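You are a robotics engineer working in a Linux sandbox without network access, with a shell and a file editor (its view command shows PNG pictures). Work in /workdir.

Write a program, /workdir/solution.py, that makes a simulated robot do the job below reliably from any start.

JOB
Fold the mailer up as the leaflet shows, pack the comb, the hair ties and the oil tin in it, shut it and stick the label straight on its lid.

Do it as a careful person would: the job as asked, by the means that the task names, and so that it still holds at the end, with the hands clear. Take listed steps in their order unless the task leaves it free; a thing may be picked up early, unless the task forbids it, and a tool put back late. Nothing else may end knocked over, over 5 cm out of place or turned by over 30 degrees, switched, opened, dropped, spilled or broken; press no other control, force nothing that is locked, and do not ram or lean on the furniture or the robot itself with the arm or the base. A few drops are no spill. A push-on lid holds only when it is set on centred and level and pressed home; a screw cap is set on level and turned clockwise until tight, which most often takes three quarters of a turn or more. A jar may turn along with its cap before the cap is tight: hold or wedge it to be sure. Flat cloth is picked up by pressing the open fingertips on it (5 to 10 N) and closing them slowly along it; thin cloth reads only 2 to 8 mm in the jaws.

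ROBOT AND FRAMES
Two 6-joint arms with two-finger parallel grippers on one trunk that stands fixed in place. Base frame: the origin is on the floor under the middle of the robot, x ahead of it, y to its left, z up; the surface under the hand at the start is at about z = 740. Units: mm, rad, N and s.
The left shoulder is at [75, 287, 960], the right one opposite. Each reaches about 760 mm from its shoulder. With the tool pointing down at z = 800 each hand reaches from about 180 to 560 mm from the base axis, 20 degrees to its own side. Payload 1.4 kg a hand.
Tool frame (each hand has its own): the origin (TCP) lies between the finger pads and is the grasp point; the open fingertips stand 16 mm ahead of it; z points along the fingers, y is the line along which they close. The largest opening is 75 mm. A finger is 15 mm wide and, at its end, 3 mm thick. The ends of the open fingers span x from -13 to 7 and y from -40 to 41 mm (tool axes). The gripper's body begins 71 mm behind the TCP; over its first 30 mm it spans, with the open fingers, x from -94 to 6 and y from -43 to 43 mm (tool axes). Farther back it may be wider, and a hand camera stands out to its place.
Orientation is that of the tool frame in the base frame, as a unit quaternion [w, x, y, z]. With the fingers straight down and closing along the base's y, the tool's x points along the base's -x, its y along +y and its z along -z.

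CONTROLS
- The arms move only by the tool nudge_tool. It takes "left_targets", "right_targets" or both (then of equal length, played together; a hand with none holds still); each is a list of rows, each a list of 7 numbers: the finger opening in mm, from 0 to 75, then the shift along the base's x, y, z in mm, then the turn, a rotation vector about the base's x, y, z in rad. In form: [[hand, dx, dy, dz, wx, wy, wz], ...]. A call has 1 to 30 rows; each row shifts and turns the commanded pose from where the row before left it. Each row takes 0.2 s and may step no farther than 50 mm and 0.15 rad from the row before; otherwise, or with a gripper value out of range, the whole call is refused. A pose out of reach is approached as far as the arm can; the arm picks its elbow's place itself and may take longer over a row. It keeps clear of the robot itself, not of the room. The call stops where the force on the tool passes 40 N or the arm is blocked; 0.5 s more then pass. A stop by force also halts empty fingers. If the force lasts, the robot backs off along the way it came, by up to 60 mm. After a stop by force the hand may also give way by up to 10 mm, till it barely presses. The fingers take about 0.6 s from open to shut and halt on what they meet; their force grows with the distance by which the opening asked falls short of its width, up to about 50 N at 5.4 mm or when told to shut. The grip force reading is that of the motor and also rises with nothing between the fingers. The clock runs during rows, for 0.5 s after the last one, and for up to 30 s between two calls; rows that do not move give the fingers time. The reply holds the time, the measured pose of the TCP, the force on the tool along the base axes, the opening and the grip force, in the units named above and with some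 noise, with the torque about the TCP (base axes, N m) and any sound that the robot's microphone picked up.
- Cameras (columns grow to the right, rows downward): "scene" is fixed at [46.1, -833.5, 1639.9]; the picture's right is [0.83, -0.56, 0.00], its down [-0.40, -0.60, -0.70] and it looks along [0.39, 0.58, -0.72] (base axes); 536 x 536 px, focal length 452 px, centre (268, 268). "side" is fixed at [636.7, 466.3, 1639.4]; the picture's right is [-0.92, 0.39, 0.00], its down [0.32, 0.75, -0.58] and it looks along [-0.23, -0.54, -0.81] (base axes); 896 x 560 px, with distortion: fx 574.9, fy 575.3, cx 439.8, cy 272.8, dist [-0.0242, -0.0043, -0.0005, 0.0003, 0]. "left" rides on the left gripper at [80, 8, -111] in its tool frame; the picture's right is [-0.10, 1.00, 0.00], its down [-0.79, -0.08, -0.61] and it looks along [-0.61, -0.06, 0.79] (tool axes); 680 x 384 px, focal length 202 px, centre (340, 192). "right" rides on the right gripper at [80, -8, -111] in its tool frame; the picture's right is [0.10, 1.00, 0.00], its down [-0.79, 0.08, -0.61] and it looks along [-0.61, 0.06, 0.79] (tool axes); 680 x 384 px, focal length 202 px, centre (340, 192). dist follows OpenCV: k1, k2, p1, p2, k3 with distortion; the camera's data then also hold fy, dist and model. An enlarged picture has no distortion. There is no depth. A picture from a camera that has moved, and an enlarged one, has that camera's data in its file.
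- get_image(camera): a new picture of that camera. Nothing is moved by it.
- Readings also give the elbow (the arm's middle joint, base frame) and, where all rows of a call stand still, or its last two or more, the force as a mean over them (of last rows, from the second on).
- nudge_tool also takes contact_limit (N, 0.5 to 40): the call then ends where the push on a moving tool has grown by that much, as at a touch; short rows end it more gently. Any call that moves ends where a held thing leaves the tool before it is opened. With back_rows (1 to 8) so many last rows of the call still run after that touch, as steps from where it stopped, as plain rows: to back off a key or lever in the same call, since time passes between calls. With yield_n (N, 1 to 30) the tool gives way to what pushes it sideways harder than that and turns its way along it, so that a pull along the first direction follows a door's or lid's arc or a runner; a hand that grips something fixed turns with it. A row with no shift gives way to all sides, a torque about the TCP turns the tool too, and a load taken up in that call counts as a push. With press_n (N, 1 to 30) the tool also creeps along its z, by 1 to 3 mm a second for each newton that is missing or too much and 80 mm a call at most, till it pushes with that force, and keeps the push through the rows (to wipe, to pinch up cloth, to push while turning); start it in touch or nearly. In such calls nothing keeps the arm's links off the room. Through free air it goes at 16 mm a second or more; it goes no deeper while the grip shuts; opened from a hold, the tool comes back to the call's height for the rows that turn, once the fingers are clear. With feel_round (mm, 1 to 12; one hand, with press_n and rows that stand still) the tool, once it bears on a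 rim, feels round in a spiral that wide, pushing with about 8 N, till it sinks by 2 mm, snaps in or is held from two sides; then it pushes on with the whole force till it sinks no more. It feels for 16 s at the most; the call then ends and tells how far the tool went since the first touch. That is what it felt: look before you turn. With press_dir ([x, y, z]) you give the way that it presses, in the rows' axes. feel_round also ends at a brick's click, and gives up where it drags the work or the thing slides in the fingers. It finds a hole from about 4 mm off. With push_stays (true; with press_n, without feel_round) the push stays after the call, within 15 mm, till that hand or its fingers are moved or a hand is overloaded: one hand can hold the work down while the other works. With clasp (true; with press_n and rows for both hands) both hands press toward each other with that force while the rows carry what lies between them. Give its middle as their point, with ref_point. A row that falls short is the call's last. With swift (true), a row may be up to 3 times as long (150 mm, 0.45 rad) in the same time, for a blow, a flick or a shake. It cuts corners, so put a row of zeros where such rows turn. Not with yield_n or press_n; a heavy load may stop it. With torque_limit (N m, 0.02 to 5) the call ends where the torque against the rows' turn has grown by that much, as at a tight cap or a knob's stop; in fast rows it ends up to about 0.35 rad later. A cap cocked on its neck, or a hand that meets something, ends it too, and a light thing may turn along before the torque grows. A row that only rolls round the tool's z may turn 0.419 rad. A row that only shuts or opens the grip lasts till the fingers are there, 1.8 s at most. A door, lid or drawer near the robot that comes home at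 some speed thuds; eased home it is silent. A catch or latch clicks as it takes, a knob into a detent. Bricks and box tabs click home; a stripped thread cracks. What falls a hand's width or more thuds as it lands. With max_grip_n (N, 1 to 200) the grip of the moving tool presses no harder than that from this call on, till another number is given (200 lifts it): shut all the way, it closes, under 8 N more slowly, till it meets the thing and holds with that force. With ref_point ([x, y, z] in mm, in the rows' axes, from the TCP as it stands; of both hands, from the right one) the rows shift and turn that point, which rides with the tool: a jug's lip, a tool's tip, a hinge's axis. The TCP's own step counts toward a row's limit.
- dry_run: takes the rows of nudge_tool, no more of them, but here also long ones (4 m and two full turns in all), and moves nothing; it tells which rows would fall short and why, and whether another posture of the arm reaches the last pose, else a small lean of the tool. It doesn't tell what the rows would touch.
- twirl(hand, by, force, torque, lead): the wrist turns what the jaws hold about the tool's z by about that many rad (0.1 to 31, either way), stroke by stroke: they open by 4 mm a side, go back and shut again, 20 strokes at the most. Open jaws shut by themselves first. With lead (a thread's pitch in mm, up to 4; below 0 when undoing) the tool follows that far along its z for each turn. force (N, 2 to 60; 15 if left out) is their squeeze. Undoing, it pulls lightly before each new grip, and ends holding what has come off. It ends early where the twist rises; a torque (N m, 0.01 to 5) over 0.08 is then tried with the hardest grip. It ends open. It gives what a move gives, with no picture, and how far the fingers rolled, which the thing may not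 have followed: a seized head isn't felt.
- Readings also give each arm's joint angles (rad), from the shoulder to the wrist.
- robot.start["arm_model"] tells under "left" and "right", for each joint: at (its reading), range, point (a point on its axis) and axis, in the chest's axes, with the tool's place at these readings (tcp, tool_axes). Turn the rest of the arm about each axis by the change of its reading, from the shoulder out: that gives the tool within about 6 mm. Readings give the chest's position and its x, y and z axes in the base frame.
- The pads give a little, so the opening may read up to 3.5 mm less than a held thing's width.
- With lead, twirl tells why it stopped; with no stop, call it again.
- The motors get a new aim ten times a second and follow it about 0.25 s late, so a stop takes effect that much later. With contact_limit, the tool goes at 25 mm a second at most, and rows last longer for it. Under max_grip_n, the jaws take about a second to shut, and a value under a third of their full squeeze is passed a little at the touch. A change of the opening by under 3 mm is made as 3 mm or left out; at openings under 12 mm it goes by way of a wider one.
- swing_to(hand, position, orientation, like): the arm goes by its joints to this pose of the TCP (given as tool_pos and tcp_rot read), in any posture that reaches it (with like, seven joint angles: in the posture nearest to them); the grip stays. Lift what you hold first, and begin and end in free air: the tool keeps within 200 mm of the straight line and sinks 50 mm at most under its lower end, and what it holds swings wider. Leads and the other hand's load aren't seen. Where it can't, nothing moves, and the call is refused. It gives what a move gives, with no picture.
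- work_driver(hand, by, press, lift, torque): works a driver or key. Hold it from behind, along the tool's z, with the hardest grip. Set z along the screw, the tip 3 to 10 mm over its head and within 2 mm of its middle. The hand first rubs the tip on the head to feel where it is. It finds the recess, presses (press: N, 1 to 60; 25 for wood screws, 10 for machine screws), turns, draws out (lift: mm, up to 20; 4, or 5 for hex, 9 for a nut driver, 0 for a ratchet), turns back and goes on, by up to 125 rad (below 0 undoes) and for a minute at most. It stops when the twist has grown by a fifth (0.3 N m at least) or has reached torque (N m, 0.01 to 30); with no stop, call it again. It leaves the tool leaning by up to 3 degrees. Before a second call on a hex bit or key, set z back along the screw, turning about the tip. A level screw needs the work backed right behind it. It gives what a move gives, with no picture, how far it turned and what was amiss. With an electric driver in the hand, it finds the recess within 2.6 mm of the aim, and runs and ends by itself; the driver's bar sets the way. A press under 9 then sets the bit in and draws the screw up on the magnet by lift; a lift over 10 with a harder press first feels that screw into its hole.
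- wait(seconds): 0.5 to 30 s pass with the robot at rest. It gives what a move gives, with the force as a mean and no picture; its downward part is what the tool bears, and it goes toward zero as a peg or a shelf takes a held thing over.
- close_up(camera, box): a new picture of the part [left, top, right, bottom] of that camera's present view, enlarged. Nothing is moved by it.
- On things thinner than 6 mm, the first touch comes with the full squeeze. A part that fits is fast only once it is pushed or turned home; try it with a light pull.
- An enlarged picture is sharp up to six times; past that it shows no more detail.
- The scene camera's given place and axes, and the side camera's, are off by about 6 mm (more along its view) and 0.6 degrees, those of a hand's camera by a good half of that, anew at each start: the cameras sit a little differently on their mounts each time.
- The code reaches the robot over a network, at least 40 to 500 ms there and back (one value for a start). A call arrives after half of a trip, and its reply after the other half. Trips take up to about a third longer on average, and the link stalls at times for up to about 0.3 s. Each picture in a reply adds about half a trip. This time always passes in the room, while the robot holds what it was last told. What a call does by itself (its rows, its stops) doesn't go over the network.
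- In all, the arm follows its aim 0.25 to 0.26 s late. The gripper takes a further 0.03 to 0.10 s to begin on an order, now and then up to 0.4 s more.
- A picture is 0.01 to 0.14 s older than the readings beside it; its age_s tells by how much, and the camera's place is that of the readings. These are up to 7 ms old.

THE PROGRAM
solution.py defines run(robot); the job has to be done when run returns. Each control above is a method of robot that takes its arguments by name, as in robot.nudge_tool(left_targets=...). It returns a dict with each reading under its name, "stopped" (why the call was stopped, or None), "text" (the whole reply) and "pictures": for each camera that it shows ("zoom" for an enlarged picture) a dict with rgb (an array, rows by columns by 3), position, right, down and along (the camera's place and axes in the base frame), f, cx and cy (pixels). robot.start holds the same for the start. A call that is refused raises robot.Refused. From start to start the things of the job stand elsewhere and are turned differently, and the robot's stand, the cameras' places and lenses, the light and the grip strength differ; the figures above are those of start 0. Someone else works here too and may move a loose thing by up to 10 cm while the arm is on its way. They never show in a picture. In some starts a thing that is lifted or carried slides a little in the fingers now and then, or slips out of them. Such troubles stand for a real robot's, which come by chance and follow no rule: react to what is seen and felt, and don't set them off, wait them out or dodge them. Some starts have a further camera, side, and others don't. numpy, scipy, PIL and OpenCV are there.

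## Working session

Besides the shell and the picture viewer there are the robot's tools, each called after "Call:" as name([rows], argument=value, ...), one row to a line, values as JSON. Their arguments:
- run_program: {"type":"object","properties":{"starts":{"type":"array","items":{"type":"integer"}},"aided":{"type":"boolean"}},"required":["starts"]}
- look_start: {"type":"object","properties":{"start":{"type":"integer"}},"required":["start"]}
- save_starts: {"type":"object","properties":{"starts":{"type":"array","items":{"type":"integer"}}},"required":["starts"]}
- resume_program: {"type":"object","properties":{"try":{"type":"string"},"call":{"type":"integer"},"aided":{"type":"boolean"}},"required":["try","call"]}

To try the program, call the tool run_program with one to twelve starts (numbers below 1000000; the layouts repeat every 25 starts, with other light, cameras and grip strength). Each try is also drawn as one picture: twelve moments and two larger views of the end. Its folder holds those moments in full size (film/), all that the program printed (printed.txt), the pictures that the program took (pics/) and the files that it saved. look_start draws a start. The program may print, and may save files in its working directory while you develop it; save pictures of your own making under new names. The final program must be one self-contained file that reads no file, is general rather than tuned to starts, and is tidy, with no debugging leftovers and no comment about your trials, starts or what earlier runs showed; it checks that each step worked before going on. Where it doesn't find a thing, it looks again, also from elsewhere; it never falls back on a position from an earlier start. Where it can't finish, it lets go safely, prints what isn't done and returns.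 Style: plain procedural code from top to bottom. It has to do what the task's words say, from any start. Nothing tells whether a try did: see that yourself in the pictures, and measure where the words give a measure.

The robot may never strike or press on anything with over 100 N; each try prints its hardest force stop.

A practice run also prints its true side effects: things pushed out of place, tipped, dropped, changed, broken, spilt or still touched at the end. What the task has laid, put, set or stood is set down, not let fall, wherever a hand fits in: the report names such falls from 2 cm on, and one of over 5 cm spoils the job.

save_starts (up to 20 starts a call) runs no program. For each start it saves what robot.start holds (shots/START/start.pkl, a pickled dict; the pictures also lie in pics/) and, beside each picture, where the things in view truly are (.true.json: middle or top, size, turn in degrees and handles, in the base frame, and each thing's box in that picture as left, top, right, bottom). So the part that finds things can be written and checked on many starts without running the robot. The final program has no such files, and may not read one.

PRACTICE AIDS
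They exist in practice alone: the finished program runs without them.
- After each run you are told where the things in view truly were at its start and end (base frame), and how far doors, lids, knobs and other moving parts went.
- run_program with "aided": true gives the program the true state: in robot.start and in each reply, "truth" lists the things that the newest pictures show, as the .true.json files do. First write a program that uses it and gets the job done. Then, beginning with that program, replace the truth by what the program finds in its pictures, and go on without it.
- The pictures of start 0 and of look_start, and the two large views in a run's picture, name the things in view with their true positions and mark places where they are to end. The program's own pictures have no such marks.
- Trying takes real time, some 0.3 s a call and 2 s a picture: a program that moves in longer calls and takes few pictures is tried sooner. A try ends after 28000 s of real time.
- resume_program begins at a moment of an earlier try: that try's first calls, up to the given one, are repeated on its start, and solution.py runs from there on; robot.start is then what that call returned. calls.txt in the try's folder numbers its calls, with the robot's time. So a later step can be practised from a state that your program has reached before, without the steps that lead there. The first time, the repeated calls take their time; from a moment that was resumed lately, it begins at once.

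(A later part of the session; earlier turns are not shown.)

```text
truly, at the start (base frame, mm): mailer middle [293.0, 45.0, 741.0], turned -60.0 degrees; comb middle [662.0, 291.0, 748.0], turned -175.0 degrees; mailer inside top [296.0, 47.0, 743.0], turned -60.0 degrees; hair ties middle [491.0, 330.0, 748.0], turned 46.0 degrees; oil tin middle [620.0, 42.0, 749.0], turned -63.0 degrees; label middle [438.0, -253.0, 815.0], turned -118.0 degrees; mailer left back ear middle [310.0, 196.0, 741.0], turned to 0.0 degrees (shut 90.0, open 0.0); mailer left lid wing middle [394.0, 233.0, 741.0], turned to 0.0 degrees (shut 90.0, open 0.0); mailer left outer wall middle [227.0, 159.0, 741.0], turned to -0.0 degrees (shut 90.0, open 0.0); mailer left wall top middle [209.0, 190.0, 741.0], turned to 0.0 degrees (shut 90.0, open 0.0); mailer left inner wall middle [191.0, 220.0, 741.0], turned to 0.0 degrees (shut 90.0, open 0.0); mailer back wall middle [372.0, 91.0, 741.0], turned to -0.0 degrees (shut 90.0, open 0.0); mailer lid middle [450.0, 137.0, 741.0], turned to -0.0 degrees (shut 90.0, open 0.0); mailer right front ear middle [276.0, -105.0, 741.0], turned to -0.0 degrees (shut 90.0, open 0.0); mailer front wall middle [214.0, -1.0, 741.0], turned to 0.0 degrees (shut 90.0, open 0.0); mailer right outer wall middle [359.0, -68.0, 741.0], turned to -0.0 degrees (shut 90.0, open 0.0)
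truly, at the end (base frame, mm): mailer middle [398.0, -34.0, 741.0], turned -55.0 degrees; comb middle [428.0, -13.0, 751.0], turned 125.0 degrees; mailer inside top [401.0, -32.0, 743.0], turned -55.0 degrees; hair ties middle [401.0, -63.0, 751.0], turned -55.0 degrees; oil tin middle [360.0, -7.0, 752.0], turned -103.0 degrees; label middle [406.0, -52.0, 806.0], turned -55.0 degrees; label feeder middle [476.0, -273.0, 777.0], turned -118.0 degrees; mailer right front ear middle [426.0, -131.0, 773.0], turned to 89.5 degrees (shut 90.0, open 0.0); mailer right wall top middle [453.0, -111.0, 806.0], turned to 93.9 degrees (shut 90.0, open 0.0); mailer front wall middle [349.0, -68.0, 774.0], turned to 89.2 degrees (shut 90.0, open 0.0); mailer tuck flap middle [352.0, -66.0, 773.0], turned to 88.5 degrees (shut 90.0, open 0.0); mailer right lid wing middle [448.0, -103.0, 780.0], turned to 95.0 degrees (shut 90.0, open 0.0); mailer right outer wall middle [455.0, -114.0, 774.0], turned to 89.6 degrees (shut 90.0, open 0.0); mailer right inner wall middle [451.0, -108.0, 774.0], turned to 85.5 degrees (shut 90.0, open 0.0); mailer lid middle [398.0, -34.0, 804.0], turned to 91.1 degrees (shut 90.0, open 0.0); mailer left wall top middle [343.0, 44.0, 806.0], turned to 92.2 degrees (shut 90.0, open 0.0)
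truly, parts that move: mailer left back ear turns from 90 (shut) to 0 (open) degrees: 0 at the start, -27 to 149.2 on the way, 89.5 at the end; mailer left lid wing turns from 90 (shut) to 0 (open) degrees: 0 at the start, -5 to 159.1 on the way, 94.1 at the end; mailer left outer wall turns from 90 (shut) to 0 (open) degrees: -0 at the start, -0 to 90.4 on the way, 89.6 at the end; mailer left wall top turns from 90 (shut) to 0 (open) degrees: 0 at the start, 0 to 99.4 on the way, 92.2 at the end; mailer left inner wall turns from 90 (shut) to 0 (open) degrees: 0 at the start, 0 to 104.1 on the way, 87.1 at the end; mailer back wall turns from 90 (shut) to 0 (open) degrees: -0 at the start, -0.1 to 147.3 on the way, 91.2 at the end; mailer lid turns from 90 (shut) to 0 (open) degrees: -0 at the start, -4.5 to 91.2 on the way, 91.1 at the end; mailer right front ear turns from 90 (shut) to 0 (open) degrees: -0 at the start, -28.9 to 152 on the way, 89.5 at the end

start 608: the program ran to its end; ended at 1409 s after 875 calls; force stops 0; side effects: none; picture: runs/094_start608/film.png
truly, at the start (base frame, mm): mailer middle [292.0, -73.0, 741.0], turned -53.0 degrees; comb middle [252.0, 272.0, 748.0], turned -11.0 degrees; mailer inside top [296.0, -70.0, 743.0], turned -53.0 degrees; hair ties middle [445.0, 343.0, 748.0], turned -72.0 degrees; oil tin middle [319.0, 370.0, 749.0], turned 65.0 degrees; label middle [487.0, -290.0, 815.0], turned -102.0 degrees; mailer front wall middle [220.0, -128.0, 741.0], turned to 0.0 degrees (shut 90.0, open 0.0); mailer left outer wall middle [214.0, 32.0, 741.0], turned to -0.0 degrees (shut 90.0, open 0.0); mailer back wall middle [366.0, -17.0, 741.0], turned to -0.0 degrees (shut 90.0, open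 0.0); mailer left front ear middle [147.0, -30.0, 741.0], turned to -0.0 degrees (shut 90.0, open 0.0); mailer left wall top middle [192.0, 61.0, 741.0], turned to 0.0 degrees (shut 90.0, open 0.0); mailer left back ear middle [291.0, 79.0, 741.0], turned to 0.0 degrees (shut 90.0, open 0.0); mailer left lid wing middle [371.0, 126.0, 741.0], turned to 0.0 degrees (shut 90.0, open 0.0); mailer right outer wall middle [371.0, -177.0, 741.0], turned to -0.0 degrees (shut 90.0, open 0.0); mailer right front ear middle [293.0, -224.0, 741.0], turned to -0.0 degrees (shut 90.0, open 0.0); mailer left inner wall middle [171.0, 89.0, 741.0], turned to 0.0 degrees (shut 90.0, open 0.0)
truly, at the end (base frame, mm): mailer middle [391.0, -36.0, 741.0], turned -57.0 degrees; comb middle [424.0, -19.0, 751.0], turned -57.0 degrees; mailer inside top [394.0, -34.0, 743.0], turned -57.0 degrees; hair ties middle [395.0, -69.0, 751.0], turned -57.0 degrees; oil tin middle [351.0, -4.0, 752.0], turned -19.0 degrees; label middle [400.0, -53.0, 806.0], turned -57.0 degrees; mailer right front ear middle [415.0, -134.0, 773.0], turned to 89.5 degrees (shut 90.0, open 0.0); mailer right wall top middle [443.0, -116.0, 806.0], turned to 94.6 degrees (shut 90.0, open 0.0); mailer front wall middle [341.0, -69.0, 774.0], turned to 89.3 degrees (shut 90.0, open 0.0); mailer tuck flap middle [344.0, -67.0, 773.0], turned to 88.3 degrees (shut 90.0, open 0.0); mailer right outer wall middle [445.0, -119.0, 774.0], turned to 89.6 degrees (shut 90.0, open 0.0); mailer right lid wing middle [438.0, -107.0, 780.0], turned to 95.4 degrees (shut 90.0, open 0.0); mailer right inner wall middle [441.0, -113.0, 774.0], turned to 84.8 degrees (shut 90.0, open 0.0); label feeder middle [529.0, -299.0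, 777.0], turned -102.0 degrees; mailer lid middle [391.0, -36.0, 804.0], turned to 91.3 degrees (shut 90.0, open 0.0); mailer left wall top middle [339.0, 43.0, 807.0], turned to 81.2 degrees (shut 90.0, open 0.0)
truly, parts that move: mailer front wall turns from 90 (shut) to 0 (open) degrees: 0 at the start, 0 to 149.6 on the way, 89.3 at the end; mailer left outer wall turns from 90 (shut) to 0 (open) degrees: -0 at the start, -0 to 90.4 on the way, 89.6 at the end; mailer back wall turns from 90 (shut) to 0 (open) degrees: -0 at the start, -0.1 to 147.9 on the way, 91 at the end; mailer left front ear turns from 90 (shut) to 0 (open) degrees: -0 at the start, -32.7 to 152.3 on the way, 89.5 at the end; mailer left wall top turns from 90 (shut) to 0 (open) degrees: 0 at the start, 0 to 99.3 on the way, 81.2 at the end; mailer left back ear turns from 90 (shut) to 0 (open) degrees: 0 at the start, -27.8 to 145.2 on the way, 89.5 at the end; mailer left lid wing turns from 90 (shut) to 0 (open) degrees: 0 at the start, -5.8 to 157.5 on the way, 93.1 at the end; mailer right outer wall turns from 90 (shut) to 0 (open) degrees: -0 at the start, -0 to 90.4 on the way, 89.6 at the end

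start 610: the program ran to its end; ended at 1349 s after 849 calls; force stops 0; side effects: none; picture: runs/094_start610/film.png
truly, at the start (base frame, mm): mailer middle [402.0, -47.0, 741.0], turned -71.0 degrees; comb middle [423.0, 330.0, 748.0], turned 163.0 degrees; mailer inside top [406.0, -46.0, 743.0], turned -71.0 degrees; hair ties middle [624.0, 222.0, 748.0], turned -2.0 degrees; oil tin middle [471.0, 206.0, 749.0], turned 54.0 degrees; label middle [477.0, -351.0, 815.0], turned -95.0 degrees; mailer front wall middle [315.0, -76.0, 741.0], turned to 0.0 degrees (shut 90.0, open 0.0); mailer right front ear middle [355.0, -191.0, 741.0], turned to -0.0 degrees (shut 90.0, open 0.0); mailer left front ear middle [278.0, 39.0, 741.0], turned to -0.0 degrees (shut 90.0, open 0.0); mailer right outer wall middle [444.0, -171.0, 741.0], turned to -0.0 degrees (shut 90.0, open 0.0); mailer left outer wall middle [360.0, 77.0, 741.0], turned to -0.0 degrees (shut 90.0, open 0.0); mailer back wall middle [489.0, -18.0, 741.0], turned to -0.0 degrees (shut 90.0, open 0.0); mailer right wall top middle [455.0, -205.0, 741.0], turned to 0.0 degrees (shut 90.0, open 0.0); mailer left wall top middle [348.0, 111.0, 741.0], turned to 0.0 degrees (shut 90.0, open 0.0); mailer right back ear middle [526.0, -133.0, 741.0], turned to 0.0 degrees (shut 90.0, open 0.0); mailer left back ear middle [448.0, 97.0, 741.0], turned to 0.0 degrees (shut 90.0, open 0.0)
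truly, at the end (base frame, mm): mailer middle [386.0, -34.0, 741.0], turned -56.0 degrees; comb middle [417.0, -14.0, 751.0], turned 124.0 degrees; mailer inside top [389.0, -31.0, 743.0], turned -56.0 degrees; hair ties middle [388.0, -66.0, 751.0], turned -56.0 degrees; oil tin middle [348.0, -9.0, 752.0], turned -1.0 degrees; label middle [396.0, -51.0, 806.0], turned -57.0 degrees; mailer right front ear middle [412.0, -131.0, 773.0], turned to 89.5 degrees (shut 90.0, open 0.0); mailer right wall top middle [439.0, -112.0, 806.0], turned to 94.3 degrees (shut 90.0, open 0.0); mailer front wall middle [337.0, -67.0, 774.0], turned to 89.3 degrees (shut 90.0, open 0.0); mailer tuck flap middle [339.0, -65.0, 773.0], turned to 88.4 degrees (shut 90.0, open 0.0); mailer right lid wing middle [434.0, -103.0, 780.0], turned to 94.4 degrees (shut 90.0, open 0.0); mailer right outer wall middle [441.0, -115.0, 774.0], turned to 89.6 degrees (shut 90.0, open 0.0); mailer right inner wall middle [437.0, -109.0, 774.0], turned to 85.1 degrees (shut 90.0, open 0.0); label feeder middle [519.0, -355.0, 777.0], turned -96.0 degrees; mailer left wall top middle [332.0, 45.0, 807.0], turned to 82.4 degrees (shut 90.0, open 0.0); mailer lid middle [386.0, -33.0, 804.0], turned to 91.2 degrees (shut 90.0, open 0.0)
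truly, parts that move: mailer front wall turns from 90 (shut) to 0 (open) degrees: 0 at the start, 0 to 149 on the way, 89.3 at the end; mailer right front ear turns from 90 (shut) to 0 (open) degrees: -0 at the start, -30.2 to 150.5 on the way, 89.5 at the end; mailer left front ear turns from 90 (shut) to 0 (open) degrees: -0 at the start, -30.2 to 152.4 on the way, 89.5 at the end; mailer right outer wall turns from 90 (shut) to 0 (open) degrees: -0 at the start, -0.1 to 90.4 on the way, 89.6 at the end; mailer left outer wall turns from 90 (shut) to 0 (open) degrees: -0 at the start, -0 to 90.4 on the way, 89.6 at the end; mailer back wall turns from 90 (shut) to 0 (open) degrees: -0 at the start, -0.1 to 147 on the way, 91.1 at the end; mailer right wall top turns from 90 (shut) to 0 (open) degrees: 0 at the start, -0.3 to 98.6 on the way, 94.3 at the end; mailer left wall top turns from 90 (shut) to 0 (open) degrees: 0 at the start, 0 to 99.1 on the way, 82.4 at the end

start 611: the program ran to its end; ended at 1585 s after 970 calls; force stops 0; side effects: none; picture: runs/094_start611/film.png
truly, at the start (base frame, mm): mailer middle [388.0, 136.0, 741.0], turned -50.0 degrees; comb middle [299.0, 467.0, 748.0], turned -168.0 degrees; mailer inside top [391.0, 139.0, 743.0], turned -50.0 degrees; hair ties middle [494.0, 578.0, 748.0], turned -123.0 degrees; oil tin middle [247.0, 603.0, 749.0], turned -173.0 degrees; label middle [729.0, 24.0, 815.0], turned -41.0 degrees; mailer front wall middle [318.0, 78.0, 741.0], turned to -0.0 degrees (shut 90.0, open 0.0); mailer right front ear middle [397.0, -14.0, 741.0], turned to -0.0 degrees (shut 90.0, open 0.0); mailer left front ear middle [241.0, 172.0, 741.0], turned to -0.0 degrees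 (shut 90.0, open 0.0); mailer right outer wall middle [472.0, 36.0, 741.0], turned to -0.0 degrees (shut 90.0, open 0.0); mailer left outer wall middle [304.0, 237.0, 741.0], turned to -0.0 degrees (shut 90.0, open 0.0); mailer right wall top middle [495.0, 8.0, 741.0], turned to 0.0 degrees (shut 90.0, open 0.0); mailer left wall top middle [281.0, 264.0, 741.0], turned to 0.0 degrees (shut 90.0, open 0.0); mailer back wall middle [459.0, 195.0, 741.0], turned to -0.0 degrees (shut 90.0, open 0.0); mailer right inner wall middle [518.0, -19.0, 741.0], turned to 0.0 degrees (shut 90.0, open 0.0); mailer left inner wall middle [259.0, 291.0, 741.0], turned to 0.0 degrees (shut 90.0, open 0.0)
truly, at the end (base frame, mm): mailer middle [430.0, 43.0, 741.0], turned -46.0 degrees; comb middle [454.0, 71.0, 751.0], turned 134.0 degrees; mailer inside top [433.0, 46.0, 743.0], turned -46.0 degrees; hair ties middle [431.0, 16.0, 751.0], turned 135.0 degrees; oil tin middle [384.0, 66.0, 752.0], turned 74.0 degrees; label middle [442.0, 27.0, 807.0], turned -46.0 degrees; mailer left wall top middle [363.0, 111.0, 807.0], turned to 82.0 degrees (shut 90.0, open 0.0); mailer left back ear middle [387.0, 134.0, 772.0], turned to 89.5 degrees (shut 90.0, open 0.0); mailer left outer wall middle [361.0, 114.0, 774.0], turned to 89.6 degrees (shut 90.0, open 0.0); mailer left inner wall middle [366.0, 109.0, 775.0], turned to 97.3 degrees (shut 90.0, open 0.0); mailer left lid wing middle [370.0, 105.0, 781.0], turned to 91.5 degrees (shut 90.0, open 0.0); mailer left front ear middle [340.0, 88.0, 773.0], turned to 89.5 degrees (shut 90.0, open 0.0); mailer right front ear middle [472.0, -48.0, 773.0], turned to 89.5 degrees (shut 90.0, open 0.0); mailer front wall middle [387.0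, 2.0, 774.0], turned to 89.4 degrees (shut 90.0, open 0.0); mailer tuck flap middle [389.0, 4.0, 775.0], turned to 89.6 degrees (shut 90.0, open 0.0); mailer lid middle [430.0, 43.0, 805.0], turned to 90.1 degrees (shut 90.0, open 0.0)
truly, parts that move: mailer front wall turns from 90 (shut) to 0 (open) degrees: -0 at the start, -0.1 to 149.5 on the way, 89.4 at the end; mailer right front ear turns from 90 (shut) to 0 (open) degrees: -0 at the start, -32.4 to 153.2 on the way, 89.5 at the end; mailer left front ear turns from 90 (shut) to 0 (open) degrees: -0 at the start, -32.4 to 153.6 on the way, 89.5 at the end; mailer right outer wall turns from 90 (shut) to 0 (open) degrees: -0 at the start, -0.1 to 90.4 on the way, 89.6 at the end; mailer left outer wall turns from 90 (shut) to 0 (open) degrees: -0 at the start, -0 to 90.4 on the way, 89.6 at the end; mailer right wall top turns from 90 (shut) to 0 (open) degrees: 0 at the start, 0 to 99.5 on the way, 93.9 at the end; mailer left wall top turns from 90 (shut) to 0 (open) degrees: 0 at the start, 0 to 99.8 on the way, 82 at the end; mailer back wall turns from 90 (shut) to 0 (open) degrees: -0 at the start, -0.6 to 148.3 on the way, 91 at the end

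start 612: the program ran to its end; ended at 1391 s after 872 calls; force stops 0; side effects: none; picture: runs/094_start612/film.png
truly, at the start (base frame, mm): mailer middle [279.0, 59.0, 741.0], turned -102.0 degrees; comb middle [674.0, 303.0, 748.0], turned 72.0 degrees; mailer inside top [283.0, 58.0, 743.0], turned -102.0 degrees; hair ties middle [432.0, 342.0, 748.0], turned -11.0 degrees; oil tin middle [653.0, 105.0, 749.0], turned 38.0 degrees; label middle [524.0, -231.0, 815.0], turned -83.0 degrees; mailer right outer wall middle [253.0, -69.0, 741.0], turned to -0.0 degrees (shut 90.0, open 0.0); mailer right wall top middle [246.0, -105.0, 741.0], turned to 0.0 degrees (shut 90.0, open 0.0); mailer right back ear middle [343.0, -78.0, 741.0], turned to 0.0 degrees (shut 90.0, open 0.0); mailer right front ear middle [166.0, -42.0, 741.0], turned to -0.0 degrees (shut 90.0, open 0.0); mailer right inner wall middle [239.0, -139.0, 741.0], turned to 0.0 degrees (shut 90.0, open 0.0); mailer back wall middle [369.0, 41.0, 741.0], turned to -0.0 degrees (shut 90.0, open 0.0); mailer front wall middle [189.0, 77.0, 741.0], turned to 0.0 degrees (shut 90.0, open 0.0); mailer left outer wall middle [305.0, 187.0, 741.0], turned to -0.0 degrees (shut 90.0, open 0.0); mailer right lid wing middle [435.0, -86.0, 741.0], turned to 0.0 degrees (shut 90.0, open 0.0); mailer left wall top middle [312.0, 222.0, 741.0], turned to 0.0 degrees (shut 90.0, open 0.0)
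truly, at the end (base frame, mm): mailer middle [393.0, -43.0, 741.0], turned -58.0 degrees; comb middle [425.0, -24.0, 751.0], turned -58.0 degrees; mailer inside top [396.0, -40.0, 743.0], turned -58.0 degrees; hair ties middle [398.0, -81.0, 751.0], turned -57.0 degrees; oil tin middle [357.0, -17.0, 752.0], turned -14.0 degrees; label middle [398.0, -61.0, 806.0], turned -60.0 degrees; mailer right front ear middle [416.0, -141.0, 773.0], turned to 89.5 degrees (shut 90.0, open 0.0); mailer right wall top middle [444.0, -123.0, 806.0], turned to 93.6 degrees (shut 90.0, open 0.0); mailer front wall middle [343.0, -74.0, 774.0], turned to 89.3 degrees (shut 90.0, open 0.0); mailer tuck flap middle [345.0, -73.0, 773.0], turned to 88.4 degrees (shut 90.0, open 0.0); mailer right outer wall middle [446.0, -126.0, 774.0], turned to 89.6 degrees (shut 90.0, open 0.0); mailer right lid wing middle [439.0, -114.0, 780.0], turned to 93.4 degrees (shut 90.0, open 0.0); mailer right inner wall middle [442.0, -120.0, 774.0], turned to 85.8 degrees (shut 90.0, open 0.0); mailer left wall top middle [342.0, 38.0, 806.0], turned to 93.4 degrees (shut 90.0, open 0.0); mailer lid middle [393.0, -42.0, 804.0], turned to 91.2 degrees (shut 90.0, open 0.0); mailer left back ear middle [369.0, 55.0, 772.0], turned to 89.5 degrees (shut 90.0, open 0.0)
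truly, parts that move: mailer right outer wall turns from 90 (shut) to 0 (open) degrees: -0 at the start, -0 to 90.4 on the way, 89.6 at the end; mailer right wall top turns from 90 (shut) to 0 (open) degrees: 0 at the start, 0 to 99.5 on the way, 93.6 at the end; mailer right back ear turns from 90 (shut) to 0 (open) degrees: 0 at the start, -27.9 to 147 on the way, 89.5 at the end; mailer right front ear turns from 90 (shut) to 0 (open) degrees: -0 at the start, -28 to 152.6 on the way, 89.5 at the end; mailer right inner wall turns from 90 (shut) to 0 (open) degrees: 0 at the start, 0 to 110.9 on the way, 85.8 at the end; mailer back wall turns from 90 (shut) to 0 (open) degrees: -0 at the start, -0.1 to 148.3 on the way, 91.1 at the end; mailer front wall turns from 90 (shut) to 0 (open) degrees: 0 at the start, 0 to 148.5 on the way, 89.3 at the end; mailer left outer wall turns from 90 (shut) to 0 (open) degrees: -0 at the start, -0 to 90.4 on the way, 89.6 at the end

start 623: the program ran to its end; ended at 1797 s after 876 calls; force stops 1, the hardest at 40 N; side effects: none; picture: runs/094_start623/film.png
truly, at the start (base frame, mm): mailer middle [361.0, 25.0, 741.0], turned -91.0 degrees; comb middle [789.0, 334.0, 748.0], turned -163.0 degrees; mailer inside top [365.0, 25.0, 743.0], turned -91.0 degrees; hair ties middle [533.0, 404.0, 748.0], turned -148.0 degrees; oil tin middle [710.0, 163.0, 749.0], turned 39.0 degrees; label middle [629.0, -253.0, 815.0], turned -55.0 degrees; mailer left wall top middle [365.0, 192.0, 741.0], turned to 0.0 degrees (shut 90.0, open 0.0); mailer left inner wall middle [365.0, 227.0, 741.0], turned to 0.0 degrees (shut 90.0, open 0.0); mailer left outer wall middle [364.0, 156.0, 741.0], turned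 to -0.0 degrees (shut 90.0, open 0.0); mailer left front ear middle [274.0, 148.0, 741.0], turned to -0.0 degrees (shut 90.0, open 0.0); mailer left back ear middle [454.0, 144.0, 741.0], turned to 0.0 degrees (shut 90.0, open 0.0); mailer right front ear middle [268.0, -94.0, 741.0], turned to -0.0 degrees (shut 90.0, open 0.0); mailer front wall middle [270.0, 27.0, 741.0], turned to -0.0 degrees (shut 90.0, open 0.0); mailer right outer wall middle [358.0, -106.0, 741.0], turned to -0.0 degrees (shut 90.0, open 0.0); mailer right wall top middle [358.0, -142.0, 741.0], turned to 0.0 degrees (shut 90.0, open 0.0); mailer right inner wall middle [357.0, -177.0, 741.0], turned to 0.0 degrees (shut 90.0, open 0.0)
truly, at the end (base frame, mm): mailer middle [399.0, -31.0, 741.0], turned -55.0 degrees; comb middle [429.0, -11.0, 751.0], turned 124.0 degrees; mailer inside top [402.0, -28.0, 743.0], turned -55.0 degrees; hair ties middle [400.0, -65.0, 751.0], turned 125.0 degrees; oil tin middle [360.0, -3.0, 752.0], turned -16.0 degrees; label middle [406.0, -47.0, 806.0], turned -57.0 degrees; mailer right front ear middle [426.0, -128.0, 773.0], turned to 89.5 degrees (shut 90.0, open 0.0); mailer right wall top middle [453.0, -109.0, 806.0], turned to 93.2 degrees (shut 90.0, open 0.0); mailer front wall middle [350.0, -65.0, 774.0], turned to 89.3 degrees (shut 90.0, open 0.0); mailer tuck flap middle [352.0, -63.0, 773.0], turned to 88.4 degrees (shut 90.0, open 0.0); mailer right lid wing middle [448.0, -101.0, 780.0], turned to 93.3 degrees (shut 90.0, open 0.0); mailer right outer wall middle [455.0, -112.0, 774.0], turned to 89.6 degrees (shut 90.0, open 0.0); mailer right inner wall middle [451.0, -106.0, 774.0], turned to 86.1 degrees (shut 90.0, open 0.0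); mailer left wall top middle [345.0, 48.0, 806.0], turned to 93.1 degrees (shut 90.0, open 0.0); mailer lid middle [399.0, -31.0, 804.0], turned to 91.2 degrees (shut 90.0, open 0.0); mailer left back ear middle [371.0, 66.0, 772.0], turned to 89.5 degrees (shut 90.0, open 0.0)
truly, parts that move: mailer left wall top turns from 90 (shut) to 0 (open) degrees: 0 at the start, -0.1 to 99.6 on the way, 93.1 at the end; mailer left inner wall turns from 90 (shut) to 0 (open) degrees: 0 at the start, 0 to 108.3 on the way, 86.3 at the end; mailer left outer wall turns from 90 (shut) to 0 (open) degrees: -0 at the start, -0 to 90.4 on the way, 89.6 at the end; mailer left front ear turns from 90 (shut) to 0 (open) degrees: -0 at the start, -31.9 to 155 on the way, 89.5 at the end; mailer left back ear turns from 90 (shut) to 0 (open) degrees: 0 at the start, -33 to 147.1 on the way, 89.5 at the end; mailer right front ear turns from 90 (shut) to 0 (open) degrees: -0 at the start, -31.9 to 151.9 on the way, 89.5 at the end; mailer front wall turns from 90 (shut) to 0 (open) degrees: -0 at the start, -0 to 149.4 on the way, 89.3 at the end; mailer right outer wall turns from 90 (shut) to 0 (open) degrees: -0 at the start, -0.1 to 90.4 on the way, 89.6 at the end
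```

```bash
cd /workdir; for d in runs/094*; do echo "$d: $(cat $d/printed.txt | head -3)"; done; cat dev/j2.py | sed -n 120,240p
```

```text
runs/094_start600: 
runs/094_start601: 
runs/094_start603: 
runs/094_start604: 
runs/094_start605: 
runs/094_start606: 
runs/094_start607: 
runs/094_start608: 
runs/094_start610: 
runs/094_start611: 
runs/094_start612: 
runs/094_start623: 
    for _ in range(6):
        if angle<35: pull_back(angle); angle=bend('back',35,15,'right')
        elif angle<80:
            if offset(S['B'],bench('left',*BACK_AT))[0]>25: bring('right',bench('left',*BACK_AT)); leave_wall('right')
            overbend_back(sink); angle=bend('back',78,14,'right'); sink+=angle>70
        else: break
    insist(angle>76,'the back wall will not stand'); look({(end+' ear',s):(-10,6) for end in ('front','back') for s in (1,-1)})
EARS={('back','right'):((358,150,-105),42,22,((-22,192,64,-60),(5,192,64,-63),(25,190,63,-70),(45,187,62,-70),(65,180,62,-60),(85,170,62,-45),(105,160,56,-30),(125,150,50,-30),(145,140,50,-42))),
      ('back','left'):((375,-70,-75),42,22,((-22,190,62,-48),(5,190,62,-48),(25,182,57,-48),(45,172,52,-46),(65,162,50,-45),(85,160,50,-32),(105,160,50,-30),(125,150,50,-30),(145,150,55,-30)))}
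FRONT_EAR=40,34,((-30,160,40,-15),(10,162,42,-13),(45,170,45,-7),(80,180,45,0),(115,185,45,4),(150,190,42,7))
ROLL_AT={'right':(378,130,-90),'left':(385,-65,-88)}
EARS.update({('front',h):(ROLL_AT[h],*FRONT_EAR) for h in HANDS})
def slant(az,tilt,roll):
    """Pointing direction and camera side: at no roll the camera hangs under the hand."""
    z=lean(az,tilt); return z,rot(z*np.radians(roll))@lean(az,tilt-90)
def sweep_ear(h,end,top):
    """Pushes an ear round with a fingertip, well past square, while the other hand holds the mailer."""
    _,r,u,plan=EARS[end,h]; F=mirror(S['B'],SIDE[h]); back=end=='back'; walls={'front':88,'back':np.clip(S['bends']['back'],82,88)}
    def tip(a,rest=0,out=0,up=0):
        g=against(F,(end+' ear',1),walls,(95+r+out,(59+u)*(1 if back else -1)),a,*slant(*along(plan,a)),rest)
        return shifted(g,(0,0,up*back),push=g['push'])
    first=min(plan[0][0],S['bends'][end+' ear',SIDE[h]]-12)
    swing(**{h:tip(first-6,out=28)}); move(12,1,**{h:tip(first)}); rep('at',h)
    move(7,1,**{h:[tip(a,up=np.interp(a,(-10,40,90,130),(0,6,4,-3))) for a in np.linspace(10,top,12)]}); hold(7); rep('held',h)
    move(7,1,**{h:[tip(a,88,up=up) for a,up in ((130,-8),(110,-13),(92,-13))]})
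    move(10,0,**{h:[tip(72,88,up=-8),shifted(tip(72,88),F[:3,0]*25+(0,0,10))]}); rep('off',h)
def fold_ears(h):
    """Folds in the two ears on this hand's side; the other hand is left holding the front wall."""
    withdraw(h); take_wall(OTHER[h])
    for end in ('back','front'):
        name=end+' ear',SIDE[h]; drag(OTHER[h],bench(h,*EARS[end,h][0]),14); look(free=(h,))
        for top in (142,147,152):
            if S['bends'][name]>76: break
            sweep_ear(h,end,top); S['bends'][name]=88; withdraw(h); bend(name,87,42)
        insist(S['bends'][name]>70,f'the {h} {end} ear will not stay in'); S['bends'][name]=88
def clear_wing(h):
    """Pushes a wing that leans forward back in line with the lid."""
    F=mirror(S['B'],SIDE[h])
    def tip(y,x=135): return hand(F,(x,y,138),lean(125,55),toward(-60))
    swing(**{h:tip(20,150)}); move(8,2,**{h:[tip(45),tip(76)]}); hold(5); move(8,1,**{h:[tip(45),tip(30,160)]}); S['bends']['wing',SIDE[h]]=0
CURL=((8,8,50,12),(20,25,50,12),(35,45,42,12),(50,60,25,25),(65,70,5,60),(78,85,0,75),(86,105,0,75),(88,122,0,66))
def side_bends(s,outer,top,inner): return {('outer',s):outer,('top',s):top,('inner',s):inner}
def curl_side(h):
    """Tips the mailer, gets a finger under the side's far end and rolls it up and over the ears."""
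    o=OTHER[h]; F=mirror(S['B'],SIDE[h]); R=Rx(27); held=mirror(bench(h,*ROLL_AT[h]),SIDE[h])
    def finger(outer,over,tilt,w):
        M=panel_frame(('inner',1),side_bends(1,outer,over/2,over/2))
        return hand(F,pt(M,(218,-26,-2)),R@lean(180,tilt),R@toward(-90),w,(-1,0,1),M[:3,2]*min(2.5,over/50))
    for tilt in (10,13,15,15):
        g=finger(*CURL[0]); swing(**{h:shifted(g,F[:3,0]*40+(0,0,45))}); move(8,1,**{o:on_wall(tipped(held,tilt,100))}); rep('tipped',o)
        move(12,2,**{h:[shifted(g,F[:3,0]*30),g]}); rep('under',h)
        move(8,1,**{o:on_wall(held,down=12)}); rep('down',h); F=mirror(look({n:(a,5) for n,a in side_bends(SIDE[h],8,3,3).items()}),SIDE[h])
        under=S['bends']['outer',SIDE[h]]>6
        if under: break
        move(10,1,**{h:shifted(g,F[:3,0]*45+(0,0,5))}); drag(o,bench(h,*ROLL_AT[h]),12); F=mirror(look(),SIDE[h])
    insist(under,f'no finger gets under the {h} side')
    move(6,1,**{h:[finger(*k) for k in CURL[1:]]}); rep('curled',h); S['bends'].update(side_bends(SIDE[h],88,65,65))
def curl_again(h):
    """Rolls a side that has sprung open back over the ears: the outer finger raises it, then the inner one comes down on it."""
    F=mirror(S['B'],SIDE[h]); first=S['bends']['outer',SIDE[h]]-8
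    def finger(outer,tilt,w,out=0):
        M=panel_frame(('outer',1),{('outer',1):outer})
        return hand(F,pt(M,(152,-20,-2-out)),Rx(24)@lean(180,tilt),Rx(24)@toward(-90),w,(1,0,0),M[:3,2]*1.5*(out==0))
    swing(**{h:shifted(finger(first,40,75,8),(0,0,50))}); move(8,1,**{h:finger(first,40,75,8)}); rp('at',h)
    move(5,1,**{h:[finger(*k) for k in ((first+8,40,75),(72,36,75),(88,32,70),(89,15,58),(89,0,48))]}); rp('again',h)
    S['bends'].update(side_bends(SIDE[h],88,65,65))
def right_wall(h):
    """Pinches the folded back ear and draws the back wall upright by it."""
    F=mirror(S['B'],SIDE[h]); sag=np.clip(S['bends']['back'],74,86)
    def pinch(wall,w,up=0,down=0):
        R=Rx(wall-54); p=pt(panel_frame(('back ear',1),{'back':wall,('back ear',1):90}),(135,91,1.5))
        return hand(F,p+R@A(0,0,up),R@lean(0,0),R@toward(-90),w,push=(0,0,-down))
    swing(**{h:pinch(sag,40,60)}); move(8,2,**{h:pinch(sag,40)}); rp('round',h)
    if 1.2<grip(h,0,200,2)<6: rp('got',h); move(4,2,**{h:[pinch(90,0),pinch(92,0,down=4)]}); rp('righted',h); hold(3); move(4,1,**{h:pinch(90,0)})
    grip(h,30,200,1); rp('open',h); move(10,0,**{h:pinch(90,30,60)}); rp('off',h)
def lock_side(h):
    """Shuts the hand on the rolled side while it slides down it, which takes the tabs to their slots, and draws them in."""
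    F=mirror(look(),SIDE[h]); home=S['clicks']+2
    def astride(w,z,down=0,out=0): return hand(F,(100+out,-20,z),Rx(24)@lean(0,0),Rx(24)@toward(-90),w,(1,0,0),(0,0,-down))
    move(5,1,**{h:astride(45,48)}); rp('a',h)
    move(3,2,**{h:[astride(34,38,3),astride(29,18,3)]}); rp('b',h)
    move(2,3,**{h:[astride(24,13,4),astride(15,11,4),dict(astride(10,11,4),w=0)]}); rp('squeezed',h)
    move(4,2,**{h:[astride(11,14),astride(11,38)]}); rp('up',h); move(3,3,**{h:dict(astride(10,38),w=7.7)})
    for z,down in ((32,8),(28,14),(24,18),(20,20)):
        if S['clicks']>=home or pt(here(h),TIP)[2]<TABLE+12: break
        move(2,1,**{h:dict(astride(10,z,down),w=7.7)})
    rp('slid %d'%down,h); move(3,1,**{h:way(here(h),7.7)})
    move(6,2,**{h:[astride(24,24,out=7),astride(70,30,out=40)]}); rise(65,15,h); rp('risen',h)
def press_side(h,y):
    """Presses on the side's top until its tabs click home."""
    F=mirror(S['B'],SIDE[h])
    def top(z,force=0): return hand(F,(91,y,z),Rx(18)@lean(180,35),toward(-70),push=(0,0,-force))
    move(15,0,**{h:top(95)}); move(8,2,**{h:top(76)}); move(3,2,**{h:[top(70,1),top(68,17)]}); rep('pressed',h); hold(2)
    move(8,1,**{h:[top(70),top(110)]})
def roll_side(h):
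    """Rolls one side over its ears and locks it, while the other hand holds the front wall."""
    s=SIDE[h]; home=S['clicks']+2; sprung={('outer',s):(70,16),('top',s):(55,16),('inner',s):(75,14)}
    if S['bends']['back']<87: right_wall(h); bend('back',85,4)
    if S['bends'].get(('wing',s),0)>3: clear_wing(h); look()
    for attempt in range(3):
        if attempt: look(sprung)
        if S['bends']['outer',s]>25: curl_again(h)
        else: curl_side(h)
        lock_side(h)
        if S['clicks']>=home: S['bends'].update(side_bends(s,90,90,90)); look()
        else: look(sprung)
        for y in (-20,5,-28) if S['bends']['outer',s]>80 else ():
            press_side(h,y)
            if S['clicks']>=home: break
        if S['clicks']>=home: break
    insist(S['clicks']>=home,f'the {h} side does not lock'); S['bends'].update({'back':90,**side_bends(s,90,90,90)})
    leave_wall(OTHER[h]); withdraw(h); insist(bend(('outer',s),85,12,h)>82,f'the {h} side does not stay locked')
    S['fast'].update({(name,s):90 for name in ('front ear','back ear','outer','top','inner')})
    if len(S['fast'])>5: S['fast'].update(front=90,back=90)
def fold_side(h):
    """Makes the side that is next to this hand."""
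    fold_ears(h); roll_side(h)
```

View /workdir/runs/094_start606/film.png

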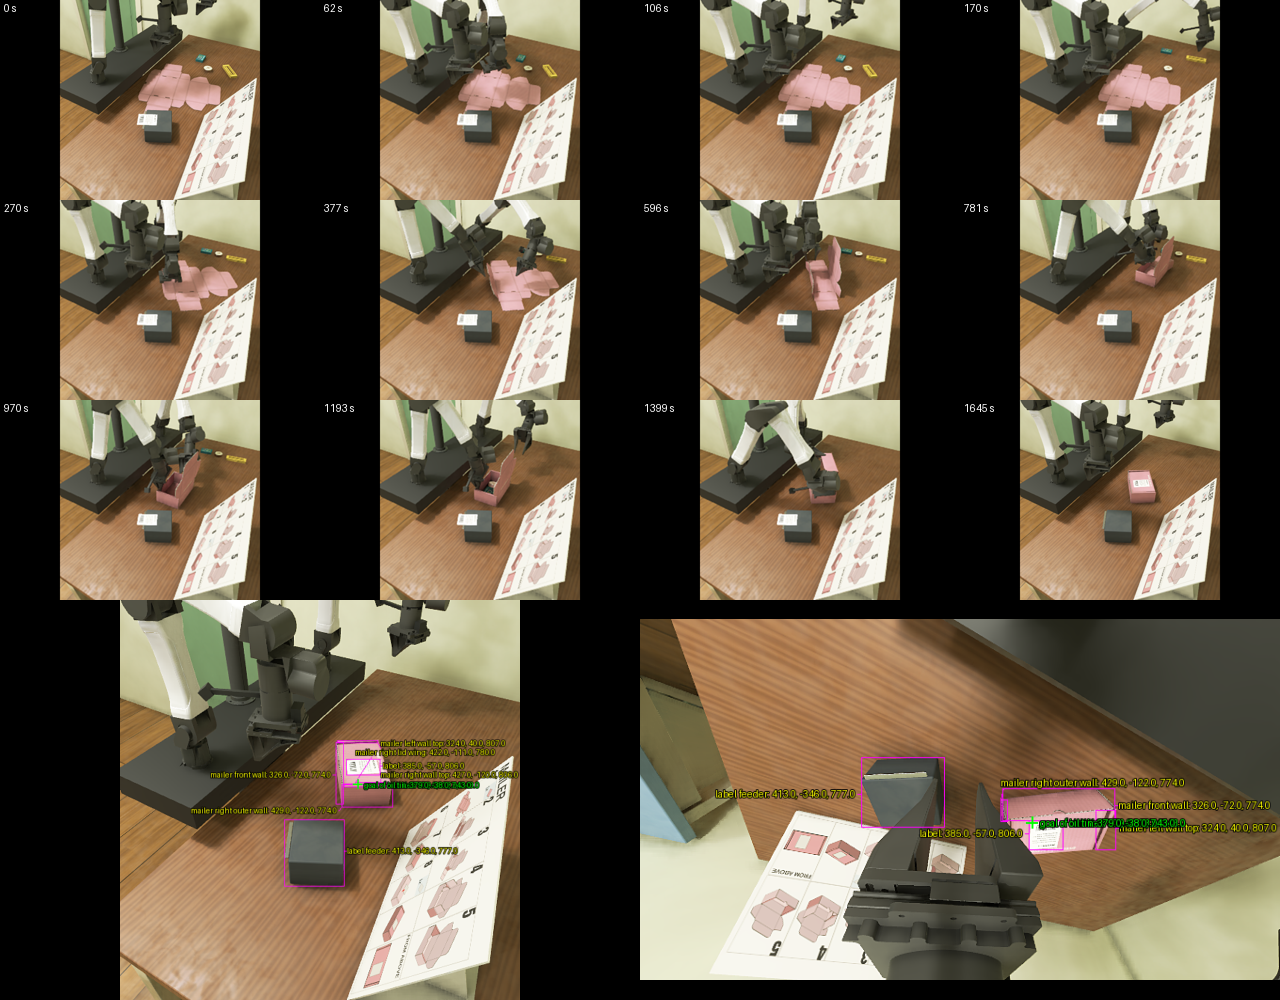

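```bash
cd /workdir && grep -H " pressed [lr] " runs/09[1-3]*/out.txt | sed 's/.*start//; s/out.txt:[0-9/]*//; s/ o \[[^]]*\]//; s/\(l\|r\)\(be\|fe\|ow\)=[0-9]* \?//g; s/bw=[0-9]* fw=[0-9]*//' | cut -c1-150 | sort -k3,3 -s
```

```text
500/ pressed l [-90 -23  63] e [ 1 -3 -5] F [ 0  1 18] w 0.0 B [1 1 0] fw=89 liw=86 lwt=95 riw=87 rwt=92
501/ pressed l [-92 -28  63] e [-1 -8 -5] F [-1  0 21] w 0.0 B [ 0  0 -1] fw=89 liw=86 lwt=94 riw=96 rwt=83
503/ pressed l [-91 -25  62] e [ 0 -5 -6] F [ 1 -1 18] w 0.0 B [-1  1  0] fw=88 liw=86 lwt=95 riw=87 rwt=92
504/ pressed l [-95 -28  65] e [-4 -8 -3] F [-3 -2 22] w 0.0 B [0 0 0] fw=89 liw=92 lwt=88 riw=88 rwt=91
505/ pressed l [-93 -26  67] e [-2 -6 -1] F [-3 -1 22] w 0.0 B [0 0 0] fw=89 liw=107 lwt=70 riw=91 rwt=89
505/ pressed l [-92   3  63] e [-1 -2 -5] F [ 0  0 17] w 0.0 B [0 0 0] fw=89 liw=107 lwt=70 riw=91 rwt=89
505/ pressed l [-95 -33  66] e [-4 -5 -2] F [-3 -2 22] w 0.0 B [0 0 0] fw=89 liw=107 lwt=70 riw=91 rwt=89
505/ pressed l [-92 -26  63] e [-1 -6 -5] F [ 1  0 17] w 0.0 B [0 0 0] fw=89 liw=86 lwt=95 riw=91 rwt=89
506/ pressed l [-92 -25  64] e [-1 -5 -4] F [ 1  1 16] w 0.0 B [1 1 0] fw=90 liw=86 lwt=95 riw=87 rwt=93
511/ pressed l [-107  -30   61] e [-16 -10  -7] F [-5 -3 26] w 0.0 B [-10   3  -1] fw=91 liw=98 lwt=81 riw=87 rwt=92
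516/ pressed l [-93 -29  64] e [-2 -9 -4] F [-1  0 21] w 0.0 B [0 0 0] fw=89 liw=88 lwt=92 riw=87 rwt=93
536/ pressed l [-89 -24  64] e [ 2 -4 -4] F [ 0 -2 18] w 0.0 B [-4  1  0] fw=91 liw=109 lwt=70 riw=86 rwt=93
536/ pressed l [-90   9  66] e [ 1  4 -2] F [-1 -1 19] w 0.0 B [-4  2 -1] fw=91 liw=109 lwt=70 riw=86 rwt=93
536/ pressed l [-94 -29  67] e [-3 -1 -1] F [-4 -1 23] w 0.0 B [-3  3 -1] fw=91 liw=109 lwt=69 riw=86 rwt=93
536/ pressed l [-94 -28  65] e [-3 -8 -3] F [ 0  0 18] w 0.0 B [-3  1  0] fw=91 liw=91 lwt=89 riw=86 rwt=93
561/ pressed l [-96 -27  64] e [-5 -7 -4] F [-1 -2 20] w 0.0 B [-8  1  0] fw=91 liw=86 lwt=95 riw=86 rwt=93
500/ pressed l [-91 -23  65] e [ 0 -3 -3] F [ 0 -1 20] w 0.0 B [0 1 0] fw=89 liw=86 lwt=94 riw=88 rwt=91
507/ pressed l [-95 -25  65] e [-4 -5 -3] F [-2 -1 22] w 0.0 B [-1  1  1] fw=89 liw=98 lwt=81 riw=98 rwt=81
508/ pressed l [-99 -30  64] e [ -8 -10  -4] F [-4 -1 22] w 0.0 B [-1  2  0] fw=89 liw=98 lwt=81 riw=94 rwt=86
509/ pressed l [-94 -26  65] e [-3 -6 -3] F [-2 -1 23] w 0.0 B [1 1 0] fw=89 liw=94 lwt=86 riw=87 rwt=92
510/ pressed l [-91 -23  63] e [ 0 -3 -5] F [-1 -1 17] w 0.0 B [-1  1  0] fw=88 liw=86 lwt=95 riw=94 rwt=85
511/ pressed l [-94 -22  67] e [-3 -2 -1] F [-3 -2 22] w 0.0 B [0 1 0] fw=89 liw=86 lwt=94 riw=86 rwt=93
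512/ pressed l [-93 -27  63] e [-2 -7 -5] F [ 0 -1 19] w 0.0 B [0 1 0] fw=90 liw=86 lwt=94 riw=90 rwt=90
513/ pressed l [-95 -21  65] e [-4 -1 -3] F [-3 -1 21] w 0.0 B [ 0 -1  0] fw=89 liw=86 lwt=94 riw=96 rwt=83
521/ pressed l [-103  -35   61] e [-12 -15  -7] F [-5 -3 25] w 0.0 B [1 1 0] fw=89 liw=98 lwt=82 riw=99 rwt=80
523/ pressed l [-93 -24  65] e [-2 -4 -3] F [ 0  0 18] w 0.0 B [0 1 0] fw=88 liw=86 lwt=94 riw=87 rwt=93
536/ pressed l [-94 -25  66] e [-3 -5 -2] F [-4 -3 23] w 0.0 B [0 0 0] fw=89 liw=86 lwt=94 riw=86 rwt=94
586/ pressed l [-92 -24  67] e [-1 -4 -1] F [-4 -3 23] w 0.0 B [0 1 0] fw=89 liw=86 lwt=94 riw=90 rwt=90
514/ pressed l [-96 -22  66] e [-5 -2 -2] F [-3 -1 22] w 0.0 B [0 1 0] fw=89 liw=97 lwt=82 riw=87 rwt=93
515/ pressed l [-97 -30  64] e [ -6 -10  -4] F [-4 -1 22] w 0.0 B [0 0 0] fw=89 liw=98 lwt=82 riw=93 rwt=86
517/ pressed l [-96 -28  65] e [-5 -8 -3] F [-2 -1 21] w 0.0 B [0 1 0] fw=89 liw=98 lwt=81 riw=89 rwt=90
518/ pressed l [-93 -28  63] e [-2 -8 -5] F [-2  0 21] w 0.0 B [0 0 1] fw=89 liw=86 lwt=94 riw=86 rwt=94
519/ pressed l [-91 -22  61] e [ 0 -2 -7] F [-1 -1 20] w 0.0 B [-1  1  0] fw=88 liw=86 lwt=95 riw=98 rwt=81
520/ pressed l [-93 -26  65] e [-2 -6 -3] F [ 0  1 18] w 0.0 B [0 0 0] fw=89 liw=97 lwt=83 riw=90 rwt=90
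522/ pressed l [-97 -26  64] e [-6 -6 -4] F [-1 -1 21] w 0.0 B [ 0  0 -1] fw=88 liw=99 lwt=80 riw=98 rwt=81
524/ pressed l [-92 -29  65] e [-1 -9 -3] F [ 1  0 17] w 0.0 B [3 2 1] fw=88 liw=88 lwt=92 riw=98 rwt=81
527/ pressed l [-96 -23  65] e [-5 -3 -3] F [-6 -2 23] w 0.0 B [0 0 1] fw=88 liw=95 lwt=84 riw=87 rwt=93
534/ pressed l [-93 -25  64] e [-2 -5 -4] F [ 0 -1 19] w 0.0 B [0 0 0] fw=89 liw=90 lwt=90 riw=86 rwt=93
538/ pressed l [-94 -22  65] e [-3 -2 -3] F [-2 -2 20] w 0.0 B [ 0 -1  0] fw=89 liw=86 lwt=94 riw=87 rwt=93
546/ pressed l [-155  -83    2] e [-64 -63 -66] F [ 0 -1  2] w 0.0 B [1 1 0] fw=90 liw=96 lwt=83 riw=96 rwt=83
500/ pressed r [ 94 -22  64] e [ 3 -2 -4] F [ 3 -1 21] w 0.0 B [1 0 0] fw=88 -14 riw=86 rwt=94
501/ pressed r [ 95 -23  63] e [ 4 -3 -5] F [ 2 -2 21] w 0.0 B [1 2 0] fw=88 -13 riw=96 rwt=83
503/ pressed r [ 95 -25  63] e [ 4 -5 -5] F [ 1 -1 20] w 0.0 B [-1 -1  1] fw=88 -14 riw=86 rwt=94
504/ pressed r [ 95 -25  62] e [ 4 -5 -6] F [ 3 -2 22] w 0.0 B [-1  0  0] fw=88 -13 riw=88 rwt=92
505/ pressed r [ 95 -25  64] e [ 4 -5 -4] F [ 3 -1 22] w 0.0 B [0 0 0] fw=87 -14 riw=91 rwt=89
506/ pressed r [ 96 -22  65] e [ 5 -2 -3] F [ 3 -2 21] w 0.0 B [0 1 0] fw=88 -14 riw=86 rwt=94
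511/ pressed r [ 96 -25  62] e [ 5 -5 -6] F [ 2  0 21] w 0.0 B [0 1 0] fw=87 -14 riw=86 rwt=94
516/ pressed r [ 93 -26  64] e [ 2 -6 -4] F [ 2 -1 20] w 0.0 B [-1  0  0] fw=88 -15 riw=86 rwt=94
536/ pressed r [ 92 -25  61] e [ 1 -5 -7] F [-1  1 18] w 0.0 B [ 0  1 -1] fw=88 -15 riw=86 rwt=95
561/ pressed r [ 94 -23  61] e [ 3 -3 -7] F [ 1  0 18] w 0.0 B [1 1 0] fw=88 -17 riw=86 rwt=95
500/ pressed r [ 95 -23  64] e [ 4 -3 -4] F [ 3 -2 21] w 0.0 B [1 0 0] fw=88 -14 riw=88 rwt=92
507/ pressed r [ 95 -27  63] e [ 4 -7 -5] F [ 0 -1 19] w 0.0 B [-1  0  0] fw=87 -13 riw=99 rwt=81
508/ pressed r [ 94 -27  64] e [ 3 -7 -4] F [ 3 -1 22] w 0.0 B [-1  1  0] fw=88 -15 riw=94 rwt=85
509/ pressed r [ 95 -23  64] e [ 4 -3 -4] F [ 3 -1 22] w 0.0 B [0 2 0] fw=88 -13 riw=86 rwt=94
510/ pressed r [ 95 -24  64] e [ 4 -4 -4] F [ 3 -1 21] w 0.0 B [0 2 0] fw=88 -14 riw=94 rwt=85
511/ pressed r [ 92 -25  60] e [ 1 -5 -8] F [ 0 -1 19] w 0.0 B [0 1 0] fw=88 -16 riw=86 rwt=94
512/ pressed r [ 96 -27  63] e [ 5 -7 -5] F [ 2 -1 20] w 0.0 B [-1  0  0] fw=89 -14 riw=90 rwt=89
513/ pressed r [ 95 -23  65] e [ 4 -3 -3] F [ 4 -2 22] w 0.0 B [1 1 0] fw=88 -16 riw=96 rwt=83
521/ pressed r [ 95 -25  62] e [ 4 -5 -6] F [ 1 -1 19] w 0.0 B [-1  0  0] fw=89 -16 riw=99 rwt=80
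523/ pressed r [ 93 -26  61] e [ 2 -6 -7] F [ 1 -1 20] w 0.0 B [0 1 0] fw=88 -14 riw=86 rwt=94
536/ pressed r [ 94 -24  61] e [ 3 -4 -7] F [ 0  0 17] w 0.0 B [0 1 0] fw=88 -16 riw=86 rwt=95
586/ pressed r [ 96 -25  63] e [ 5 -5 -5] F [ 3 -1 20] w 0.0 B [0 1 0] fw=88 -15 riw=90 rwt=90
514/ pressed r [ 95 -23  64] e [ 4 -3 -4] F [ 3 -1 22] w 0.0 B [ 0  2 -1] fw=88 -14 riw=86 rwt=94
515/ pressed r [ 95 -27  64] e [ 4 -7 -4] F [ 4 -1 21] w 0.0 B [0 2 0] fw=88 -14 riw=94 rwt=86
517/ pressed r [ 93 -26  62] e [ 2 -6 -6] F [-1  1 18] w 0.0 B [0 0 0] fw=88 -15 riw=89 rwt=91
518/ pressed r [ 92 -24  60] e [ 1 -4 -8] F [ 0 -1 17] w 0.0 B [ 0 -1  0] fw=89 -15 riw=86 rwt=95
519/ pressed r [ 96 -25  64] e [ 5 -5 -4] F [ 2  0 20] w 0.0 B [1 0 0] fw=89 -16 riw=98 rwt=81
520/ pressed r [ 94 -26  62] e [ 3 -6 -6] F [ 0  0 19] w 0.0 B [-1 -1  0] fw=88 -13 riw=90 rwt=90
522/ pressed r [ 96 -25  63] e [ 5 -5 -5] F [ 4 -1 23] w 0.0 B [-1  1  0] fw=88 -14 riw=99 rwt=80
524/ pressed r [ 97 -25  63] e [ 6 -5 -5] F [ 2 -1 21] w 0.0 B [1 0 1] fw=88 -13 riw=98 rwt=81
527/ pressed r [ 93 -24  64] e [ 2 -4 -4] F [ 2 -1 21] w 0.0 B [ 0 -1  0] fw=88 -16 riw=86 rwt=94
534/ pressed r [ 93 -22  63] e [ 2 -2 -5] F [ 2 -1 20] w 0.0 B [0 1 0] fw=88 -14 riw=86 rwt=95
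538/ pressed r [ 92 -22  63] e [ 1 -2 -5] F [ 4 -1 23] w 0.0 B [0 0 0] fw=88 -14 riw=86 rwt=94
546/ pressed r [ 96 -28  61] e [ 5 -8 -7] F [ 0  0 19] w 0.0 B [0 0 0] fw=88 -15 riw=97 rwt=83
```

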